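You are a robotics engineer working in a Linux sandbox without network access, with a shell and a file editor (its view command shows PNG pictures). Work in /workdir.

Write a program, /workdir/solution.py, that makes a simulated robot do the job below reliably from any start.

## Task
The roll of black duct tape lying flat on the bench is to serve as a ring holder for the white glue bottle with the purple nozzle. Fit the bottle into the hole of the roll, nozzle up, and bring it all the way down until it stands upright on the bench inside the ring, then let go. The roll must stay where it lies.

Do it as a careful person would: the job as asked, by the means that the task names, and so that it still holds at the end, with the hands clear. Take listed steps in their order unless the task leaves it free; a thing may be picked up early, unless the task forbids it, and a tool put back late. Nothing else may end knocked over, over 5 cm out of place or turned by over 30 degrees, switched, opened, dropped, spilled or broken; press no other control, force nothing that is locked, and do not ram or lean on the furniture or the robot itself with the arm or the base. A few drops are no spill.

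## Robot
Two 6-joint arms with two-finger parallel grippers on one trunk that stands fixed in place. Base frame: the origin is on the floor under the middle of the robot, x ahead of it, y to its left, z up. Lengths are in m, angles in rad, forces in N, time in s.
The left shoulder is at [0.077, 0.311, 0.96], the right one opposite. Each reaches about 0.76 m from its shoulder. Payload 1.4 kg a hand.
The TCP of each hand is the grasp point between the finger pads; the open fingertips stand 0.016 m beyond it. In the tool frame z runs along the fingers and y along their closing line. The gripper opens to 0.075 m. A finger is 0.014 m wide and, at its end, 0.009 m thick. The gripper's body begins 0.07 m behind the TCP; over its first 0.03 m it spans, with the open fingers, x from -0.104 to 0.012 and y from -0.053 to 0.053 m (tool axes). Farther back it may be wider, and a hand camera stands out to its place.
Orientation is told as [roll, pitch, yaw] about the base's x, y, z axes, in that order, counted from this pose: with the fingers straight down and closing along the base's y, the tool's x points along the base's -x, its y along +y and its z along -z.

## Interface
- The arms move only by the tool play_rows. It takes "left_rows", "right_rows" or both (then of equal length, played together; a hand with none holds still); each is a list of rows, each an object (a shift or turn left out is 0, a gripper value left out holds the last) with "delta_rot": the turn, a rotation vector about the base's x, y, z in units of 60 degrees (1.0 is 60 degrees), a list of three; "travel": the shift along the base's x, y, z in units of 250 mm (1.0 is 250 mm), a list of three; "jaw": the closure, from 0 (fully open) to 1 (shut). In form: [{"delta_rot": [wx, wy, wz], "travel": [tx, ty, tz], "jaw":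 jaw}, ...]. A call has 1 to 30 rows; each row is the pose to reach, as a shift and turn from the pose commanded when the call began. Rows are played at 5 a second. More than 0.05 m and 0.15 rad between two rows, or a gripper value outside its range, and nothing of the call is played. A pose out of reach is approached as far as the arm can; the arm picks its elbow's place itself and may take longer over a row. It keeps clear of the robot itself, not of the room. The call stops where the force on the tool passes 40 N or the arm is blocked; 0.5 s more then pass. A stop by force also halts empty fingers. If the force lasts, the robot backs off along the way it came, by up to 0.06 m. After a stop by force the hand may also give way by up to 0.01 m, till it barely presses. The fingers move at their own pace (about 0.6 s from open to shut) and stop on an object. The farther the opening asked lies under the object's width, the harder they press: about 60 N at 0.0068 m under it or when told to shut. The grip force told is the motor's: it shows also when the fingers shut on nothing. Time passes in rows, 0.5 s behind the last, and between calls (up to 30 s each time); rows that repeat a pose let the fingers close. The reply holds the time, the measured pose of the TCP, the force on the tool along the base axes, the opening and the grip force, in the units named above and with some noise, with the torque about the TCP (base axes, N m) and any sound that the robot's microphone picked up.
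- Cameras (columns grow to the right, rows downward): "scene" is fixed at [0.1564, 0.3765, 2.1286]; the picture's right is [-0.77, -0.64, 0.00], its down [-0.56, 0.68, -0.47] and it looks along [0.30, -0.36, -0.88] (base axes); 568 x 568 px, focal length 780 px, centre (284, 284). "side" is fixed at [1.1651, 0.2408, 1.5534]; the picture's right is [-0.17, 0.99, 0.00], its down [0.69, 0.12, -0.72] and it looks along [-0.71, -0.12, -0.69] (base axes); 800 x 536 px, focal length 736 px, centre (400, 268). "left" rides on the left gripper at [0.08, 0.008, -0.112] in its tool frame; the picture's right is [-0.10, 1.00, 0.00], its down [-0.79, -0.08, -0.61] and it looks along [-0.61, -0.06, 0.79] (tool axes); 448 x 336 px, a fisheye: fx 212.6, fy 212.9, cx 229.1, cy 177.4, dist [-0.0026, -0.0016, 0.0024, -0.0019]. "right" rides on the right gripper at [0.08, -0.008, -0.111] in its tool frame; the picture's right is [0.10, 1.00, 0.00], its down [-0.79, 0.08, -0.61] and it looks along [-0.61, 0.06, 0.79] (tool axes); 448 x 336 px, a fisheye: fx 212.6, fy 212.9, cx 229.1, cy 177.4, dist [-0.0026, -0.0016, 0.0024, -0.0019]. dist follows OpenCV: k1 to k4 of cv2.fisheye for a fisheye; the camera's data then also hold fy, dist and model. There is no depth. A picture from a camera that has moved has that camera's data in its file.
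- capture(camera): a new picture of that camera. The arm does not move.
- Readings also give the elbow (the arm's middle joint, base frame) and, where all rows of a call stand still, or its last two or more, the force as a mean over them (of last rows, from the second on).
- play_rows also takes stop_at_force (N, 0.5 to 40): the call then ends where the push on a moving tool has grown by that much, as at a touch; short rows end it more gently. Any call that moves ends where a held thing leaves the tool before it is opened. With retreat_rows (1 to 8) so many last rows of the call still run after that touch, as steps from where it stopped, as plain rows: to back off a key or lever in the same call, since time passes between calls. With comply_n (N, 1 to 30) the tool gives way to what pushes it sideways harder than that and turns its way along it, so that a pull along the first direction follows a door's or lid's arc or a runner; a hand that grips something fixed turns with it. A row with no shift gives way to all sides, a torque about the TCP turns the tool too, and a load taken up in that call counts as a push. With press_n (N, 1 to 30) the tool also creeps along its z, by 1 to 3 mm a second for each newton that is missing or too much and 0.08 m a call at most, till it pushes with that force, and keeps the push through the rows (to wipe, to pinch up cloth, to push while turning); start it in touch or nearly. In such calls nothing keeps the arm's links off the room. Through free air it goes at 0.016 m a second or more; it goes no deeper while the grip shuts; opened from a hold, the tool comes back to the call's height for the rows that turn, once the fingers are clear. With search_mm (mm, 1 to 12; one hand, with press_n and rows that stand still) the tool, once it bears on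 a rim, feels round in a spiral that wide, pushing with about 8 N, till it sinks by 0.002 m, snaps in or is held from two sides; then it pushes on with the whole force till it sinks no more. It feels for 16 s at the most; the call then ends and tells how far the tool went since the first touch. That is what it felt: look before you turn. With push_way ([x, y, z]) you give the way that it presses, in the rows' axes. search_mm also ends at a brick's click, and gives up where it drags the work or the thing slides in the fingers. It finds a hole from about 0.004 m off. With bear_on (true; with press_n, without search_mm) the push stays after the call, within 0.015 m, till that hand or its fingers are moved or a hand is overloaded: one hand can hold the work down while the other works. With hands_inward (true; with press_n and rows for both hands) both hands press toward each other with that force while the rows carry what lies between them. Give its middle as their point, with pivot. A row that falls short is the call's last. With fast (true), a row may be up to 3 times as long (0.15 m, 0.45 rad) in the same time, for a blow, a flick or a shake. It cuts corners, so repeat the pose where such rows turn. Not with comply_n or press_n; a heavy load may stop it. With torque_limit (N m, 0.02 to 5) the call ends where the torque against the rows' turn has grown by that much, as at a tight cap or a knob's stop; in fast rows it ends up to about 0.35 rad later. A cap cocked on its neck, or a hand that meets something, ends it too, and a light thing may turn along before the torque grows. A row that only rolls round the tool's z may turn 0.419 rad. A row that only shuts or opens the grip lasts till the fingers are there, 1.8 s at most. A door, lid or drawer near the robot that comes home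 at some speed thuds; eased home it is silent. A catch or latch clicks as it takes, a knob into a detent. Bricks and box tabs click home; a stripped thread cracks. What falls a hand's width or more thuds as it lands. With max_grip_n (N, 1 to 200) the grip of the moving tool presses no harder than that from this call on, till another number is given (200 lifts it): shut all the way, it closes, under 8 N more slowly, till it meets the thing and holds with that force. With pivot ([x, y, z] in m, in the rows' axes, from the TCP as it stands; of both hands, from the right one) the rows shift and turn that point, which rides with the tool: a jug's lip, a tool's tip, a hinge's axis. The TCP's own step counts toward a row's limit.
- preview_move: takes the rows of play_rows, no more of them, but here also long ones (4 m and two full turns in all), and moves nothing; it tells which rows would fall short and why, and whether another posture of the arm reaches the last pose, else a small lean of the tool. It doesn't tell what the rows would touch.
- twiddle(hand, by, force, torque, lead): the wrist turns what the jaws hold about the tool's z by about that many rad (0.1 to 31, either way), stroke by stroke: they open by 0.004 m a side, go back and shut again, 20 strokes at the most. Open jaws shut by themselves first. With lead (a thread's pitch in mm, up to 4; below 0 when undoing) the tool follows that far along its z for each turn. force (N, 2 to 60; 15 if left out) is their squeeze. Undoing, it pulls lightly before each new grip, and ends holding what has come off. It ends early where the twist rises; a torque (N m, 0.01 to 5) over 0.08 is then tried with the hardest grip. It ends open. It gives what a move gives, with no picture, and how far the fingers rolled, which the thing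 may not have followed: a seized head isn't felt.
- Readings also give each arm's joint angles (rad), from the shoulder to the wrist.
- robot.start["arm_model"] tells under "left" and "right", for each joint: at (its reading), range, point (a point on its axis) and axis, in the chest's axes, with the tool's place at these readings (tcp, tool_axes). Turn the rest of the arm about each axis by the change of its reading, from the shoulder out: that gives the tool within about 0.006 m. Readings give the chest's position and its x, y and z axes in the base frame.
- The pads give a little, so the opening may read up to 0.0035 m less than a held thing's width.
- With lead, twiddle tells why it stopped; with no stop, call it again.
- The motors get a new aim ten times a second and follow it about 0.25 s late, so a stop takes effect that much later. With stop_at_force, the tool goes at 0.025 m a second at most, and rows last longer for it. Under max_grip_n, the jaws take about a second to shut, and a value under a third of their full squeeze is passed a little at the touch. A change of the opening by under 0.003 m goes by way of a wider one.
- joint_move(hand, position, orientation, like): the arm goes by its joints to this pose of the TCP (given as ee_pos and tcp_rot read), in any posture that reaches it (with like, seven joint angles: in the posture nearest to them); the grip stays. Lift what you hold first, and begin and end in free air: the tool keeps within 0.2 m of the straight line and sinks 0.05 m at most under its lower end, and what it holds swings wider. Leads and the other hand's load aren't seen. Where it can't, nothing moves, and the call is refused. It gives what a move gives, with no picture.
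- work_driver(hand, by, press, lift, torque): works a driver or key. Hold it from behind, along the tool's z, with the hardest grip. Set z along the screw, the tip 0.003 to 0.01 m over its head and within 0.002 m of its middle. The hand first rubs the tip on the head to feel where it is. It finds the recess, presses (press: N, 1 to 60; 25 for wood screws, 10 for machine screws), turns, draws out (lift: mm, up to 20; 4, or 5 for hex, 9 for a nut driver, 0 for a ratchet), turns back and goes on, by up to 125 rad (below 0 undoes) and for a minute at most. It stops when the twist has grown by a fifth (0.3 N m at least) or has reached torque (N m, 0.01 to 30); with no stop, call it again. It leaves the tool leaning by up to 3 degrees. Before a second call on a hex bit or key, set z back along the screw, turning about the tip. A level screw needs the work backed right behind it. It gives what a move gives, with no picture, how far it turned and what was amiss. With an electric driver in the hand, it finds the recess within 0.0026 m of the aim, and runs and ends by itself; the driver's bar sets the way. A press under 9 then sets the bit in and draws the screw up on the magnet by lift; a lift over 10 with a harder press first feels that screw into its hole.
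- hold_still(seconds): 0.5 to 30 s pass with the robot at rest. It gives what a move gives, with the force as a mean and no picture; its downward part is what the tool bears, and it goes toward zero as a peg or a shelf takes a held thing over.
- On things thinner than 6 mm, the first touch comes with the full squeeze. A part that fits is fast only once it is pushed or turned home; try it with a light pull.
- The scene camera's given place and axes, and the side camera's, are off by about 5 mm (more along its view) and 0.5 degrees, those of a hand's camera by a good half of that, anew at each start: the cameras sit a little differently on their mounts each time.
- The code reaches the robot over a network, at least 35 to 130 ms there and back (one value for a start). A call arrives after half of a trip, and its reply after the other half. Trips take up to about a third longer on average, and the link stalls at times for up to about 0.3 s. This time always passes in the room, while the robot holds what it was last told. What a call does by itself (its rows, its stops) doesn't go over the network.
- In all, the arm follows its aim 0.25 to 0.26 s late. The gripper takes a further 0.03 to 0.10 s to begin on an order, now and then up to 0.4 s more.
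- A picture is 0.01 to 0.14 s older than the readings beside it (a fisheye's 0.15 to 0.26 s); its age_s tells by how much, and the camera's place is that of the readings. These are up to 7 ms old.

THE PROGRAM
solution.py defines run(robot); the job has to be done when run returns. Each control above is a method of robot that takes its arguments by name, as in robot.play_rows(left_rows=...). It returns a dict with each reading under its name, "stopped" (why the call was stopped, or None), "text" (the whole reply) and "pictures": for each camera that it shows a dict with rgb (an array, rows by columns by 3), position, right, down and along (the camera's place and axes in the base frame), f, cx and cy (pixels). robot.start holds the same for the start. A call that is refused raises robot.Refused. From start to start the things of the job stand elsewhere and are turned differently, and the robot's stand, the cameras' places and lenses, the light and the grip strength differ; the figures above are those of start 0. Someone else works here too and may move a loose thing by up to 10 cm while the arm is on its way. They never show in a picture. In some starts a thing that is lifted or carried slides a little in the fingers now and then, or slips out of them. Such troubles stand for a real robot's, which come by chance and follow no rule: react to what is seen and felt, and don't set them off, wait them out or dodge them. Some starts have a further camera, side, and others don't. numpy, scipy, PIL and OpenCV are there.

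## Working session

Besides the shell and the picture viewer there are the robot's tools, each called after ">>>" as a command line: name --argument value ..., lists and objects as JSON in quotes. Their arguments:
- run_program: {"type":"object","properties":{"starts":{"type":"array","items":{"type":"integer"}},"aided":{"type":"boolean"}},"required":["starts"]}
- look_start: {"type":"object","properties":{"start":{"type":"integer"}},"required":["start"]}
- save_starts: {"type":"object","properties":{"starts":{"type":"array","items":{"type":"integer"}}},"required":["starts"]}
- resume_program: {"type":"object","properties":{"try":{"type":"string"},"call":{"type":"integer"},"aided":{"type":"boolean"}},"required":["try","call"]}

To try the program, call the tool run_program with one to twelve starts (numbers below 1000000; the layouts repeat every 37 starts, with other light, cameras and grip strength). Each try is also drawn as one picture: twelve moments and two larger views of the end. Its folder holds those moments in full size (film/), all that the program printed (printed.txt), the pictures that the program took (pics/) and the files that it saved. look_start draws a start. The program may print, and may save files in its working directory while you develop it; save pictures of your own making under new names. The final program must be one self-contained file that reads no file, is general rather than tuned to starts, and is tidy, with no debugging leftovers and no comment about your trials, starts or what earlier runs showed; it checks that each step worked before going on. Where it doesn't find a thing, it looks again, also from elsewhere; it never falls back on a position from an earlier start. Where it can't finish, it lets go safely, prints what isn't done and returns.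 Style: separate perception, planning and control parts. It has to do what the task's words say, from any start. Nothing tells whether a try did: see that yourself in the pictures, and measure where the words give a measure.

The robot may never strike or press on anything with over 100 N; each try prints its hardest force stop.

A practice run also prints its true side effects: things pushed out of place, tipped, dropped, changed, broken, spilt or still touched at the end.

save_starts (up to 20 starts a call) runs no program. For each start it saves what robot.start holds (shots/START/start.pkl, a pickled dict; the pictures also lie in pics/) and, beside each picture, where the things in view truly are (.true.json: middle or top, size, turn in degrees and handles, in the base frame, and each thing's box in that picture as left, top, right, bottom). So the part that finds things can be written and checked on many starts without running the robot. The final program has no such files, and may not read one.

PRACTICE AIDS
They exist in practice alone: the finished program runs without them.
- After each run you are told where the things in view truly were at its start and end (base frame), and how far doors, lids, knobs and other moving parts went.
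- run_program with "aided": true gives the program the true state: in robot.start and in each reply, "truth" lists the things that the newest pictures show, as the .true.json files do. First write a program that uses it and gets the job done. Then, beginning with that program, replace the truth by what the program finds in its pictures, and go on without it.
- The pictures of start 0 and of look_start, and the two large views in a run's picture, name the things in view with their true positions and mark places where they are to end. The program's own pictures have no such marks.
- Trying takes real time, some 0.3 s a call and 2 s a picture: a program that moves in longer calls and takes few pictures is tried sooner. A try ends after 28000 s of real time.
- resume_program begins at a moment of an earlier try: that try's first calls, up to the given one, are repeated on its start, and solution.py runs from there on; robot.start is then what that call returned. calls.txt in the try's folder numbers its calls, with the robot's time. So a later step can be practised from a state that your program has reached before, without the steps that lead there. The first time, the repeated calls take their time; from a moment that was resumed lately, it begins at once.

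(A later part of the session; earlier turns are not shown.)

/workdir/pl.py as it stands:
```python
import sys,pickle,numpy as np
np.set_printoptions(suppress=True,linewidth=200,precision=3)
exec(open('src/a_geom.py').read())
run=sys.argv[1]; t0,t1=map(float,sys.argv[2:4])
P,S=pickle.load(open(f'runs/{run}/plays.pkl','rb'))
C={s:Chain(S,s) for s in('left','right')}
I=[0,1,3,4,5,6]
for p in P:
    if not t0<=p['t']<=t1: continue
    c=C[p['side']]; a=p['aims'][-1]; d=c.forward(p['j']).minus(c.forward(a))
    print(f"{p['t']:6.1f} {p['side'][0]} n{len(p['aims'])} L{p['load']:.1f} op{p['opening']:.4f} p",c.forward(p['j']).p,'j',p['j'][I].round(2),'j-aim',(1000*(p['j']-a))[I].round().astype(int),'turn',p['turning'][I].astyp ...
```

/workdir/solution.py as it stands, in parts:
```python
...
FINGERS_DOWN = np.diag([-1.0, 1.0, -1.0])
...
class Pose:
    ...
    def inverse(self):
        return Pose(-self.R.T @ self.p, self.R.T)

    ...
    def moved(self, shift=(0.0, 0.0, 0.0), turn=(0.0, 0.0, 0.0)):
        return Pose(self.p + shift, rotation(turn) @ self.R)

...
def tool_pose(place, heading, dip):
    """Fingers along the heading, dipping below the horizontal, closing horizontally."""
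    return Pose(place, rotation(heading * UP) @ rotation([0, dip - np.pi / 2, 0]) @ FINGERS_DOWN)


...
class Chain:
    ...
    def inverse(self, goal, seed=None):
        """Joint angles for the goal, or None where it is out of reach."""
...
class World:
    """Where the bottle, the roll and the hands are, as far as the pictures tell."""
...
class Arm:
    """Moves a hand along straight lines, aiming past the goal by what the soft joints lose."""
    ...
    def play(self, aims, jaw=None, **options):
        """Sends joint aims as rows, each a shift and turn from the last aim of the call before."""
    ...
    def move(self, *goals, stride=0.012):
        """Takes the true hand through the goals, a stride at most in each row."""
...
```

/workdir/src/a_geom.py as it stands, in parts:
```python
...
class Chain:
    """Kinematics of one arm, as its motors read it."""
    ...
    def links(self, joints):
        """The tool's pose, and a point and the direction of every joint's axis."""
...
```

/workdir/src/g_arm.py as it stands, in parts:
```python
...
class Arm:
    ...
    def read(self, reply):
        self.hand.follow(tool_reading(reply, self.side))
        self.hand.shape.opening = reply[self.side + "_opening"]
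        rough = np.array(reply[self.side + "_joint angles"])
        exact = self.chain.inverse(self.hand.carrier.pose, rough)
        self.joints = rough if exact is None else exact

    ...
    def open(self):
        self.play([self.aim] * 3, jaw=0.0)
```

```bash
cd /workdir && python pl.py 010_start13 0 220 | grep " r " | grep -v "L0.0 op0.07" | cut -c1-200; echo;  python pl.py 010_start9 0 220 | grep " r " | grep -v "L0.0 op0.07" | cut -c1-200
```

```text
 114.0 r n4 L0.0 op0.0411 p [ 0.717 -0.052  0.907] j [ 0.34  1.02  1.13 -0.31  1.47 -0.01] j-aim [ 0  0 -1  2  2 -2] turn [ 1  0  0 -1  1  1] dp [ 0 -1  0] sp50/50 F [3.7, 0.9, 0.7] 
 115.6 r n5 L3.0 op0.0411 p [ 0.718 -0.052  0.919] j [ 0.34  1.01  1.1  -0.27  1.46 -0.01] j-aim [ 0 48 21 49  3 -5] turn [ 0 -1 -1  1 -1  1] dp [ -8  -3 -54] sp47/45 F [1.1, 0.4, -6.0] 
 118.3 r n4 L3.0 op0.0411 p [ 0.717 -0.053  0.916] j [ 0.35  1.01  1.11 -0.28  1.53  0.02] j-aim [ -6  44  13  51 -15  -5] turn [ 1 -1  1  1  1  1] dp [ -7  -5 -48] sp49/47 F [7.7, 1.9, -4.5] 
 119.7 r n4 L3.0 op0.0411 p [ 0.718 -0.051  0.92 ] j [ 0.37  1.01  1.11 -0.27  1.63  0.05] j-aim [-1 27 31 45 -5 -6] turn [ 1  0 -1  1  1  1] dp [ -9  -4 -43] sp48/44 F [-1.3, -1.4, -4.1] 
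 122.0 r n3 L3.0 op0.0411 p [ 0.72  -0.053  0.938] j [ 0.37  0.99  1.07 -0.22  1.62  0.05] j-aim [ 1 44 27 47  2 -4] turn [-1 -1 -1  1 -1  1] dp [ -8  -3 -54] sp44/41 F [4.3, 1.3, -6.5] 
 123.2 r n3 L3.0 op0.0411 p [ 0.72  -0.051  0.958] j [ 0.37  0.97  1.03 -0.17  1.62  0.05] j-aim [ 1 43 30 36  1 -8] turn [ 0 -1 -1  1  0  1] dp [ -6  -2 -52] sp40/37 F [0.7, 0.5, -5.0] 
 124.4 r n3 L3.0 op0.0411 p [ 0.721 -0.052  0.975] j [ 0.37  0.95  0.99 -0.1   1.62  0.06] j-aim [ 3 42 33 35  4 -6] turn [-1 -1 -1  1 -1  1] dp [ -5  -1 -53] sp35/32 F [0.0, 0.1, -5.3] 
 126.9 r n4 L3.0 op0.0411 p [ 0.717 -0.073  0.973] j [ 0.33  0.9   1.08 -0.15  1.59  0.05] j-aim [ 4 41 13 64  9  5] turn [-1 -1  1 -1 -1 -1] dp [ -6  -1 -49] sp45/44 F [-0.7, 0.6, -4.0] 
 128.2 r n4 L3.0 op0.0411 p [ 0.715 -0.092  0.974] j [ 0.3   0.86  1.15 -0.18  1.55  0.04] j-aim [ 4 42  7 67  5  3] turn [-1 -1  1 -1 -1 -1] dp [ -6   0 -47] sp53/52 F [-0.9, 0.2, -3.4] 
 129.6 r n4 L3.0 op0.0411 p [ 0.713 -0.112  0.974] j [ 0.27  0.83  1.22 -0.21  1.52  0.04] j-aim [ 3 44  4 66  4  7] turn [-1 -1  1 -1 -1 -1] dp [ -5   0 -46] sp60/60 F [9.2, 3.0, -2.5] 
 131.0 r n4 L3.0 op0.0411 p [ 0.71  -0.132  0.973] j [ 0.23  0.8   1.28 -0.24  1.48  0.03] j-aim [ 2 45  9 57  4 10] turn [-1 -1  1 -1 -1 -1] dp [ -5   0 -46] sp68/67 F [7.8, 1.9, -1.9] 
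 132.4 r n4 L3.0 op0.0411 p [ 0.708 -0.152  0.975] j [ 0.19  0.77  1.33 -0.25  1.45  0.01] j-aim [ 4 43  5 59  7  3] turn [-1 -1  1 -1 -1 -1] dp [ -5   1 -43] sp74/74 F [6.3, 1.8, -3.5] 
 133.4 r n2 L3.0 op0.0411 p [ 0.707 -0.153  0.974] j [ 0.19  0.77  1.33 -0.25  1.45  0.01] j-aim [ 3 45  5 43  5  1] turn [-1 -1  1  1 -1 -1] dp [ -4   1 -41] sp74/74 F [7.2, 0.7, -2.4] 
 135.7 r n2 L3.0 op0.0411 p [ 0.706 -0.153  0.975] j [ 0.19  0.76  1.36 -0.29  1.45 -0.01] j-aim [ 1 44 -1 69 -2  4] turn [ 0 -1  1 -1  1 -1] dp [ -5   1 -44] sp78/78 F [7.0, 2.5, -3.4] 
 136.7 r n2 L3.0 op0.0411 p [ 0.705 -0.155  0.973] j [ 0.19  0.75  1.37 -0.29  1.45 -0.01] j-aim [ 1 42  3 70 -6  4] turn [-1 -1  1 -1  1 -1] dp [ -6   1 -44] sp80/79 F [0.7, 1.3, -2.9] 
 137.6 r n2 L3.0 op0.0411 p [ 0.706 -0.152  0.976] j [ 0.2   0.75  1.37 -0.31  1.45 -0.01] j-aim [ 1 18 24 49 -6  5] turn [ 1  1 -1 -1  1 -1] dp [ -8   0 -34] sp80/77 F [-6.4, -1.3, -3.1] 
 138.6 r n2 L3.0 op0.0411 p [ 0.705 -0.157  0.971] j [ 0.19  0.75  1.37 -0.29  1.46 -0.01] j-aim [ 4 16 30 42  3  4] turn [-1  1 -1  1  1 -1] dp [ -9   1 -33] sp80/76 F [-3.1, -1.2, -3.4] 
 140.5 r n2 L3.0 op0.0411 p [ 0.706 -0.156  0.973] j [ 0.19  0.75  1.38 -0.32  1.46  0.  ] j-aim [ 3 26  3 69  7 -5] turn [-1  0  1 -1 -1  1] dp [ -6   0 -34] sp82/81 F [4.4, 1.4, -2.4] 
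 143.2 r n5 L3.0 op0.0411 p [ 0.704 -0.154  0.947] j [ 0.2   0.79  1.43 -0.41  1.46  0.  ] j-aim [ 1  5 12 65  4 -7] turn [ 1  1  1 -1  0  1] dp [ -8  -2 -23] sp89/87 F [0.1, 0.3, -0.5] 
 144.2 r n2 L3.0 op0.0411 p [ 0.705 -0.156  0.947] j [ 0.19  0.79  1.43 -0.41  1.46  0.01] j-aim [ 4  2 31 52  7 -5] turn [-1  1 -1  1 -1  1] dp [-10  -1 -27] sp89/84 F [-6.0, -1.0, -2.5] 
 145.1 r n2 L3.0 op0.0411 p [ 0.706 -0.154  0.947] j [ 0.19  0.79  1.42 -0.41  1.45  0.01] j-aim [ 0  4 29 49  4  3] turn [ 1  1 -1  1 -1 -1] dp [ -9  -2 -27] sp88/84 F [-6.7, -1.5, -2.2] 
 146.1 r n2 L3.0 op0.0411 p [ 0.706 -0.156  0.947] j [ 0.19  0.79  1.42 -0.4   1.46  0.  ] j-aim [ 4 31  9 49 -1  1] turn [-1 -1  1  1  1 -1] dp [ -6   2 -35] sp87/86 F [0.7, 0.3, -3.4] 
 148.2 r n3 L3.0 op0.0411 p [ 0.707 -0.155  0.937] j [ 0.19  0.81  1.44 -0.46  1.46  0.  ] j-aim [ 2  4 -1 71  4 -5] turn [ 0  1  1 -1  0  1] dp [ -6  -1 -19] sp91/91 F [1.2, 0.6, 0.0] 
 149.6 r n4 L3.0 op0.0411 p [ 0.705 -0.157  0.92 ] j [ 0.19  0.84  1.48 -0.52  1.46  0.01] j-aim [ 3  6  5 68  8 -1] turn [-1  1  1 -1 -1  1] dp [ -7  -1 -22] sp95/95 F [-0.6, 1.0, 0.6] 
 151.8 r n3 L3.0 op0.0411 p [ 0.707 -0.155  0.912] j [ 0.19  0.86  1.48 -0.57  1.46  0.01] j-aim [ 2  7  5 73  4 -1] turn [ 0  1  1 -1  0  1] dp [ -7  -1 -24] sp96/95 F [0.5, 0.4, 0.2] 
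 153.4 r n5 L0.0 op0.0411 p [ 0.706 -0.155  0.906] j [ 0.19  0.87  1.49 -0.57  1.46  0.01] j-aim [  1 -20 -10  16   2   0] turn [ 0  1  1 -1  0  0] dp [ 2  1 13] sp97/98 F [-0.1, -0.4, 2.7] 

  77.3 r n4 L0.0 op0.0423 p [ 0.701 -0.006  0.872] j [ 0.44  1.19  0.76  0.13  1.59 -0.04] j-aim [-1 12  6  1 -2  0] turn [ 0 -1  1 -1 -1 -1] dp [ -2  -1 -11] sp17/17 F [4.8, 1.6, -0.5] 
  79.2 r n6 L3.0 op0.0423 p [ 0.701 -0.006  0.883] j [ 0.44  1.17  0.74  0.16  1.6  -0.04] j-aim [ 0 42 34 36  0  1] turn [ 0 -1 -1  1  0  0] dp [-11  -5 -51] sp16/14 F [1.0, 0.4, -4.9] 
  81.6 r n2 L3.0 op0.0423 p [ 0.701 -0.007  0.885] j [ 0.43  1.18  0.73  0.17  1.57 -0.05] j-aim [ 4 28 19 54  5  1] turn [-1  0 -1  1 -1 -1] dp [-12  -3 -39] sp15/14 F [0.0, 1.6, -3.3] 
  85.0 r n3 L3.0 op0.0423 p [ 0.701 -0.007  0.904] j [ 0.43  1.16  0.67  0.23  1.57 -0.05] j-aim [ 1 39 28 45  4 -4] turn [ 0 -1 -1  1 -1  1] dp [-10  -5 -49] sp12/11 F [3.5, 1.7, -4.2] 
  86.2 r n3 L3.0 op0.0423 p [ 0.701 -0.008  0.908] j [ 0.43  1.18  0.61  0.3   1.56 -0.05] j-aim [ 2 24 34 37  3 -4] turn [-1  1 -1  1 -1  1] dp [-10  -4 -39] sp9/7 F [-0.9, 0.8, -4.0] 
  87.8 r n5 L3.0 op0.0423 p [ 0.702 -0.007  0.92 ] j [ 0.43  1.23  0.45  0.41  1.56 -0.05] j-aim [ 0 53 -5 57 -1 -5] turn [ 0  1 -1  1  0  1] dp [ -8  -4 -45] sp3/3 F [7.1, 2.9, -4.0] 
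  90.0 r n3 L3.0 op0.0422 p [ 0.705 -0.005  0.938] j [ 0.43  1.25  0.37  0.44  1.57 -0.05] j-aim [ -3  72 -32  87  -5   4] turn [ 1 -1 -1  0  1 -1] dp [ -8  -5 -53] sp1/2 F [12.8, 5.0, -3.0] 
  91.8 r n5 L3.0 op0.0422 p [ 0.706 -0.029  0.957] j [ 0.39  1.07  0.67  0.27  1.53 -0.07] j-aim [ 3 14 17 37  6  4] turn [-1 -1  1 -1 -1 -1] dp [ -7  -1 -25] sp12/11 F [-17.1, -6.8, -5.8] 
  95.5 r n3 L3.0 op0.0422 p [ 0.708 -0.032  0.955] j [ 0.38  1.09  0.64  0.3   1.51 -0.04] j-aim [ 5 12 13 45 12 -5] turn [-1  1 -1  1 -1  1] dp [ -8  -1 -23] sp10/10 F [3.2, 1.4, -1.1] 
  96.7 r n3 L3.0 op0.0422 p [ 0.706 -0.016  0.931] j [ 0.41  1.23  0.42  0.43  1.54 -0.03] j-aim [ -5  57 -16  87  -4  -6] turn [ 1  1 -1  1  1  1] dp [ -9  -7 -50] sp2/2 F [12.2, 4.4, -2.0] 
  97.9 r n3 L0.0 op0.0422 p [ 0.698 -0.019  0.909] j [ 0.41  1.24  0.44  0.46  1.54 -0.03] j-aim [ 0 10 19 33 -2  0] turn [0 0 0 0 0 0] dp [ -8  -3 -22] sp3/2 F [9.0, 1.5, -1.4] 
 132.2 r n4 L0.0 op0.0419 p [ 0.685 -0.024  0.871] j [ 0.42  1.05  1.03 -0.02  1.58 -0.06] j-aim [  0  23 -13   5  -1  -2] turn [ 0 -1  1 -1 -1 -1] dp [  0   0 -11] sp39/41 F [5.3, 2.2, -0.5] 
 134.0 r n6 L3.0 op0.0419 p [ 0.686 -0.023  0.888] j [ 0.42  1.03  1.    0.02  1.58 -0.06] j-aim [ 0 39 21 42  1  1] turn [ 0 -1 -1  1  0  0] dp [-11  -5 -44] sp37/35 F [4.2, 2.0, -3.9] 
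 136.8 r n3 L3.0 op0.0419 p [ 0.688 -0.026  0.888] j [ 0.43  1.04  1.    0.02  1.64 -0.02] j-aim [-5  7  9 66 -4 -6] turn [ 1  1  0 -1  1  1] dp [ -9  -8 -22] sp37/36 F [-5.9, -3.1, -1.8] 
 138.0 r n3 L3.0 op0.0419 p [ 0.687 -0.027  0.882] j [0.44 1.05 1.   0.01 1.7  0.02] j-aim [-6  8  8 57 -8 -2] turn [ 1  1  1 -1  1  1] dp [ -8  -7 -20] sp37/36 F [-3.2, -2.1, -1.8] 
 140.3 r n3 L3.0 op0.0419 p [ 0.687 -0.028  0.895] j [0.44 1.03 0.97 0.07 1.71 0.02] j-aim [-6 50 21 53 -9  3] turn [ 1 -1 -1  1  1 -1] dp [-11  -8 -53] sp34/32 F [0.6, -0.5, -5.2] 
 141.7 r n4 L3.0 op0.0419 p [ 0.688 -0.026  0.92 ] j [0.44 1.01 0.93 0.12 1.71 0.01] j-aim [ -8  41  22  45 -14   0] turn [ 1 -1 -1  1  1  0] dp [ -8  -7 -46] sp30/29 F [-0.3, -1.0, -5.0] 
 142.9 r n3 L3.0 op0.0419 p [ 0.687 -0.025  0.937] j [0.45 1.   0.88 0.18 1.71 0.01] j-aim [ -9  46  20  44 -17   4] turn [ 1 -1 -1  1  1 -1] dp [ -7  -7 -48] sp26/24 F [-1.0, -1.2, -5.1] 
 145.2 r n4 L3.0 op0.0419 p [ 0.691 -0.047  0.936] j [ 0.41  0.96  0.95  0.14  1.68 -0.  ] j-aim [ 0 40 10 56  3 10] turn [-1 -1  1 -1 -1 -1] dp [ -9  -4 -42] sp32/31 F [8.7, 3.9, -2.8] 
 146.6 r n4 L3.0 op0.0418 p [ 0.692 -0.065  0.937] j [ 0.38  0.93  1.01  0.11  1.66 -0.02] j-aim [ 6 39  8 60 10  9] turn [-1 -1  1 -1 -1 -1] dp [-10  -1 -42] sp38/37 F [8.2, 4.2, -3.1] 
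 148.0 r n4 L3.0 op0.0418 p [ 0.695 -0.086  0.936] j [ 0.34  0.91  1.05  0.1   1.62 -0.04] j-aim [ 3 44  2 64  5  5] turn [-1 -1  1 -1 -1 -1] dp [ -9  -1 -42] sp42/41 F [8.5, 3.5, -2.2] 
 149.4 r n4 L3.0 op0.0418 p [ 0.697 -0.105  0.937] j [ 0.31  0.89  1.08  0.08  1.59 -0.06] j-aim [ 4 45 -3 68  8 11] turn [-1 -1  1 -1 -1 -1] dp [ -9  -1 -42] sp45/45 F [7.9, 3.4, -2.4] 
 152.0 r n2 L3.0 op0.0418 p [ 0.697 -0.108  0.933] j [ 0.31  0.89  1.09  0.07  1.6  -0.07] j-aim [ 3  7 15 52 -1  5] turn [-1  1  1 -1  1 -1] dp [-11  -1 -22] sp46/45 F [2.0, 0.7, -0.8] 
 153.0 r n2 L3.0 op0.0418 p [ 0.697 -0.107  0.933] j [ 0.31  0.89  1.09  0.08  1.6  -0.07] j-aim [ 3  8 38 37  2  6] turn [-1  1 -1  1 -1 -1] dp [-12  -2 -30] sp46/42 F [-6.3, -1.5, -3.0] 
 154.0 r n2 L3.0 op0.0418 p [ 0.697 -0.108  0.935] j [ 0.3   0.89  1.08  0.08  1.6  -0.07] j-aim [ 2 31 39 43 -5  3] turn [-1 -1 -1  1  1 -1] dp [-13  -1 -46] sp45/41 F [-0.7, -0.2, -4.5] 
 155.0 r n2 L3.0 op0.0418 p [ 0.698 -0.106  0.936] j [ 0.31  0.89  1.08  0.08  1.6  -0.06] j-aim [ 0  9 36 53 -3  0] turn [ 1  1 -1 -1  1  1] dp [-13  -4 -33] sp45/41 F [-5.2, -1.4, -4.0] 
 157.3 r n3 L3.0 op0.0418 p [ 0.697 -0.106  0.925] j [ 0.31  0.89  1.13  0.03  1.6  -0.07] j-aim [ 0 -5 21 50 -3 -1] turn [ 0  1  1 -1  0  0] dp [-11  -3 -16] sp50/47 F [0.2, 0.0, -0.1] 
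 158.5 r n3 L3.0 op0.0418 p [ 0.696 -0.106  0.908] j [ 0.31  0.91  1.15 -0.01  1.6  -0.06] j-aim [-1  1 23 48 -7 -1] turn [ 0  1  1 -1  1  1] dp [-11  -3 -21] sp53/50 F [-1.2, -0.2, -0.5] 
 159.5 r n2 L3.0 op0.0418 p [ 0.696 -0.105  0.908] j [ 0.31  0.91  1.14 -0.    1.6  -0.06] j-aim [-2 -3 49 35 -7  5] turn [ 1  1 -1  1  1 -1] dp [-14  -4 -27] sp52/47 F [-6.8, -2.6, -1.6] 
 160.5 r n2 L3.0 op0.0418 p [ 0.7   -0.107  0.912] j [ 0.31  0.92  1.12  0.    1.61 -0.06] j-aim [ 1  1 37 37  1  6] turn [-1  1 -1  1  1 -1] dp [-12  -3 -25] sp50/46 F [-8.4, -2.5, -2.3] 
 161.5 r n2 L3.0 op0.0418 p [ 0.7   -0.104  0.913] j [ 0.31  0.92  1.12  0.    1.6  -0.07] j-aim [-3 28  9 51  3  3] turn [ 1 -1  1 -1 -1 -1] dp [ -9  -5 -32] sp49/48 F [0.5, 0.7, -3.4] 
 163.9 r n3 L3.0 op0.0418 p [ 0.699 -0.103  0.901] j [ 0.31  0.93  1.15 -0.04  1.6  -0.06] j-aim [ 0  3  2 63  4 -4] turn [ 0  1  1 -1 -1  1] dp [ -9  -4 -15] sp53/52 F [0.0, 0.3, -0.2] 
 165.3 r n4 L3.0 op0.0418 p [ 0.698 -0.104  0.883] j [ 0.31  0.96  1.18 -0.08  1.59 -0.06] j-aim [ 0  8  3 60  5 -2] turn [ 0  1  1 -1 -1  1] dp [ -9  -4 -18] sp56/55 F [-0.3, 0.6, 0.3] 
 167.4 r n3 L3.0 op0.0418 p [ 0.699 -0.104  0.875] j [ 0.31  0.97  1.18 -0.1   1.6  -0.06] j-aim [ 0  6 13 65  1  3] turn [ 0  1  0 -1  0 -1] dp [-12  -4 -23] sp55/54 F [-4.6, -1.6, 0.1] 
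 169.1 r n5 L0.0 op0.0416 p [ 0.698 -0.104  0.869] j [ 0.31  0.98  1.19 -0.11  1.59 -0.06] j-aim [  0 -22  -2   6  -3   1] turn [ 0  1  1 -1  0  0] dp [ 1  1 14] sp57/57 F [-0.5, -0.7, 2.5] 
```

```bash
cd /workdir && cat > an4.py <<'E'
import sys,pickle,numpy as np
np.set_printoptions(suppress=True,linewidth=200,precision=3)
exec(open('src/a_geom.py').read())
I=[0,1,3,4,5,6]
for run in sys.argv[1:]:
    P,S=pickle.load(open(f'runs/{run}/plays.pkl','rb'))
    C={s:Chain(S,s) for s in('left','right')}
    for side in C:
        X,Y=[],[]
        for p in P:
            if p['side']!=side: continue
            if p['stopped']: break
            tool,pts,ax=C[side].links(p['j'])
            tau=np.cross(ax,tool.p-pts)@p['F']+ax@p['T']
            X.append(tau[I]);Y.append((p['j']-p['aims'][-1])[I])
        X,Y=np.array(X),np.array(Y)
        if len(X)<8: continue
        K=[];R=[];B=[]
        for k in range(6):
            a,b=np.polyfit(Y[:,k],X[:,k],1); K.append(a);B.append(b); R.append(np.std(X[:,k]-a*Y[:,k]-b)/a*1000)
        print(run,side,len(X),'K',np.round(K,1),'bias Nm',np.round(B,2),'res mrad',np.round(R,1))
print([p['text'] for p in P][5])
E
python an4.py 010_start0 010_start13 010_start9; python - <<'E'
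import pickle
P,S=pickle.load(open('/workdir/runs/010_start0/plays.pkl','rb'))
print([p['text'] for p in P if p['stopped']][0])
print({k:v for k,v in S['arm_model']['right'].items() if k not in('at','range','point','axis')})
E
```

```text
010_start0 left 36 K [21.2 42.2 80.8  8.3 -0.8  2.4] bias Nm [ 0.07  0.56 -0.01  0.32  0.    0.02] res mrad [  26.1   18.3    8.5   86.5 -498.1   53.5]
010_start13 left 32 K [24.2 58.7 40.3 14.8 20.1 -8.2] bias Nm [-0.18  0.52  0.42  0.2   0.11 -0.01] res mrad [ 25.1  13.6  23.2  25.3  17.2 -11. ]
010_start13 right 36 K [38.  57.  84.5  2.  -3.8  6.4] bias Nm [ 0.02  0.19 -0.2   0.26 -0.01  0.02] res mrad [  8.9  14.1   7.  298.2 -30.8   9.2]
010_start9 left 25 K [12.8 34.2 72.6  7.8  9.  -1.1] bias Nm [-0.1   0.67 -0.04  0.26  0.09 -0.04] res mrad [  34.3   23.4   11.2   78.1   39.  -100.6]
010_start9 right 50 K [65.1 39.3 53.8 -6.5 -8.3  9. ] bias Nm [ 0.01  0.56  0.2   0.55 -0.    0.  ] res mrad [   6.1   25.8   19.3 -157.2  -12.1    6.7]
t: 28.1
left_ee_pos: [0.6857, 0.203, 0.9468]
left_tcp_rot: [0.036, -1.327, -0.878]
left_wrist_force: [3.7, 0.1, -0.2]
left_mean force: [3.56, 0.53, -0.5]
left_ft_torque: [-0.02, -0.08, -0.07]
left_opening: 0.0291
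left_finger_force: 34.0
left_joint angles: [-0.028, 0.84, 0.0, 1.293, -0.195, 0.737, -0.288]
left_elbow: [0.2765, 0.3056, 1.1368]
right_ee_pos: [0.5978, -0.2642, 0.9571]
right_tcp_rot: [0.009, -0.869, 1.037]
right_wrist_force: [-5.5, 1.9, -1.6]
right_mean force: [-6.19, 1.73, -1.26]
right_ft_torque: [-0.06, 0.0, -0.03]
right_opening: 0.075
right_finger_force: 0.1
right_joint angles: [-0.101, 0.791, 0.0, 0.944, 0.956, 0.801, -0.956]
right_elbow: [0.2652, -0.3196, 1.1472]
left joints allow a turn about the tool's z of: [1.745, -2.269]
chest position: [-0.0001, 0.0001, 0.96]
chest axes: [[1.0, 0.0, 0.0], [0.0, 1.0, 0.0], [0.0, 0.0, 1.0]]
t: 114.8
left_ee_pos: [0.4855, 0.1299, 0.9487]
left_tcp_rot: [-0.08, -0.814, -0.612]
left_wrist_force: [-0.7, 1.0, 0.0]
left_ft_torque: [0.01, 0.01, -0.01]
left_opening: 0.075
left_finger_force: 0.1
left_joint angles: [0.29, 0.232, 0.0, 1.855, 0.284, 1.26, -0.23]
left_elbow: [0.1418, 0.2773, 1.2161]
right_ee_pos: [0.6672, 0.0302, 0.9086]
right_tcp_rot: [0.12, -1.276, 0.342]
right_wrist_force: [-0.8, -0.1, -0.1]
right_ft_torque: [-0.03, 0.04, -0.05]
right_opening: 0.0408
right_finger_force: 35.9
right_joint angles: [0.503, 0.97, 0.0, 1.203, -0.309, 1.604, 0.047]
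right_elbow: [0.272, -0.1851, 1.1077]
right joints allow a turn about the tool's z of: [1.92, -2.094]
chest position: [-0.0, -0.0, 0.96]
chest axes: [[1.0, 0.0, 0.0], [0.0, 1.0, 0.0], [0.0, 0.0, 1.0]]
stops so far: 1
stopped in row 6 (right hand): the arm was blocked; the commanded pose is now the measured one
{'slides': [False, False, False, False, False, False, False], 'tcp': [0.2608, -0.084, 0.0424], 'tool_axes': [[-1.0, -0.0012, -0.0093], [-0.0013, 1.0, 0.0078], [0.0093, 0.0078, -0.9999]]}
```

```bash
cd /workdir && cat src/{a_geom,b_shapes,c_fit,d_find,e_world,f_plan,g_arm}.py > solution.py && cat >> solution.py <<'E'
def rpy(pose):
    M = pose.R @ FINGERS_DOWN.T
    return [float(np.arctan2(M[2,1],M[2,2])), float(-np.arcsin(M[2,0])), float(np.arctan2(M[1,0],M[0,0]))]
def run(robot):
    np.set_printoptions(suppress=True, precision=1)
    w = World(robot); I=[0,1,3,4,5,6]
    arm = Arm(robot, 'right', w.hands['right'])
    def cyc():
        E=[]
        for d in ([0.03,0.02,0.03],[-0.03,-0.02,-0.03],[0.03,0.02,0.03],[-0.03,-0.02,-0.03]):
            arm.move(arm.hand.pose.moved(d)); E.append(1000*(arm.joints-arm.aim)[I])
        print('  cyc', np.mean(E,axis=0), 'half', (E[0]+E[2]-E[1]-E[3])/4)
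    for pose in (tool_pose([0.30,-0.36,1.04],0.5,0.95), tool_pose([0.5,-0.2,1.1],0.3,0.5), tool_pose([0.30,-0.36,1.04],0.5,0.95), None):
        pose = pose or arm.hand.pose
        j = arm.chain.inverse(pose, arm.joints)
        r = robot.joint_move(hand='right', position=pose.p.tolist(), orientation=rpy(pose), like=j.tolist())
        arm.read(r); arm.aim = j
        print('t', r['t'], 'jm', 1000*(arm.joints-j)[I], r['stopped'], r['text'][-200:].split('\n')[-1])
        arm.play([j]*3); print('  hold', 1000*(arm.joints-j)[I])
        cyc()
E
```

```text
(no output)
```

>>> run_program --starts '[0]' --aided true

```text
start 0: the program ran to its end; ended at 36 s after 24 calls; force stops 0; side effects: none; picture: runs/011_start0/film.png
truly, at the start (base frame, m): glue bottle middle [0.666, 0.082, 0.887], turned 83.0 degrees; strand board bench top middle [1.067, -0.45, 0.791], turned -90.0 degrees; duct tape roll middle [0.706, -0.068, 0.825], turned -52.0 degrees
truly, at the end (base frame, m): glue bottle middle [0.666, 0.082, 0.887], turned 83.0 degrees; strand board bench top middle [1.067, -0.45, 0.791], turned -90.0 degrees; duct tape roll middle [0.706, -0.068, 0.825], turned -52.0 degrees; oil dish middle [0.205, -0.625, 0.82], turned -90.0 degrees; pencil middle [0.425, -0.655, 0.804], turned -98.0 degrees; paint brush middle [0.36, -0.68, 0.808], turned 94.0 degrees; seam roller middle [0.62, -0.501, 0.812], turned -122.0 degrees; pliers handle middle [0.654, -0.32, 0.809], turned to 0.0 degrees (shut 0.0, open 28.0); roller wheel middle [0.659, -0.438, 0.816], turned to -0.2 degrees (shut 0.0, open 360.0); pliers middle [0.68, -0.323, 0.808], turned -120.0 degrees
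truly, parts that move: pliers handle turns from 0 (shut) to 28 (open) degrees: 0 at the start, 0 to 0 on the way, 0 at the end; roller wheel turns from 0 (shut) to 360 (open) degrees: -0.2 at the start, -0.2 to -0.2 on the way, -0.2 at the end
t 1.6 jm [ -0.3  10.1 -12.3  17.4  -1.3 -15.6] None chest axes: [[1.0, -0.0001, 0.0], [0.0001, 1.0, 0.0], [0.0, 0.0, 1.0]]
  hold [  0.4   9.1 -11.1  15.8  -0.3 -12.7]
  cyc [-0.4 -1.1  3.  -1.5  0.   0.1] half [-2.4 -8.6  9.9 -9.7 -3.5 -3.2]
t 10.7 jm [ -2.1 -12.6  14.2  -2.7  -1.3   0.5] None chest axes: [[1.0, 0.0001, 0.0], [-0.0001, 1.0, 0.0], [0.0, 0.0, 1.0]]
  hold [-2.  -8.3 11.  -1.7 -2.  -0.1]
  cyc [-0.2 -1.   5.9 -3.2 -0.7  0.2] half [ -5.6 -13.   14.  -14.1  -7.8  -5.2]
t 19.6 jm [ 2.7  2.3 -3.1  1.5  3.1 -7.9] None chest axes: [[1.0, -0.0001, 0.0], [0.0001, 1.0, 0.0], [0.0, 0.0, 1.0]]
  hold [ 4.1  2.4 -3.6  1.7  6.  -5.1]
  cyc [ 0.4 -0.2  1.1  1.9 -1.3 -1. ] half [ -4.8  -8.9  11.4 -11.2  -6.6  -4.7]
t 28.2 jm [ 1.3 -0.8  1.4 -1.2  0.5  1.4] None chest axes: [[1.0, 0.0, 0.0], [0.0, 1.0, 0.0], [0.0, 0.0, 1.0]]
  hold [ 1.3 -0.8  1.4 -1.2  0.5  1.4]
  cyc [ 1.7 -1.3  2.8 -1.   0.4  0.5] half [-4.  -7.2  8.8 -9.2 -5.6 -6. ]
```

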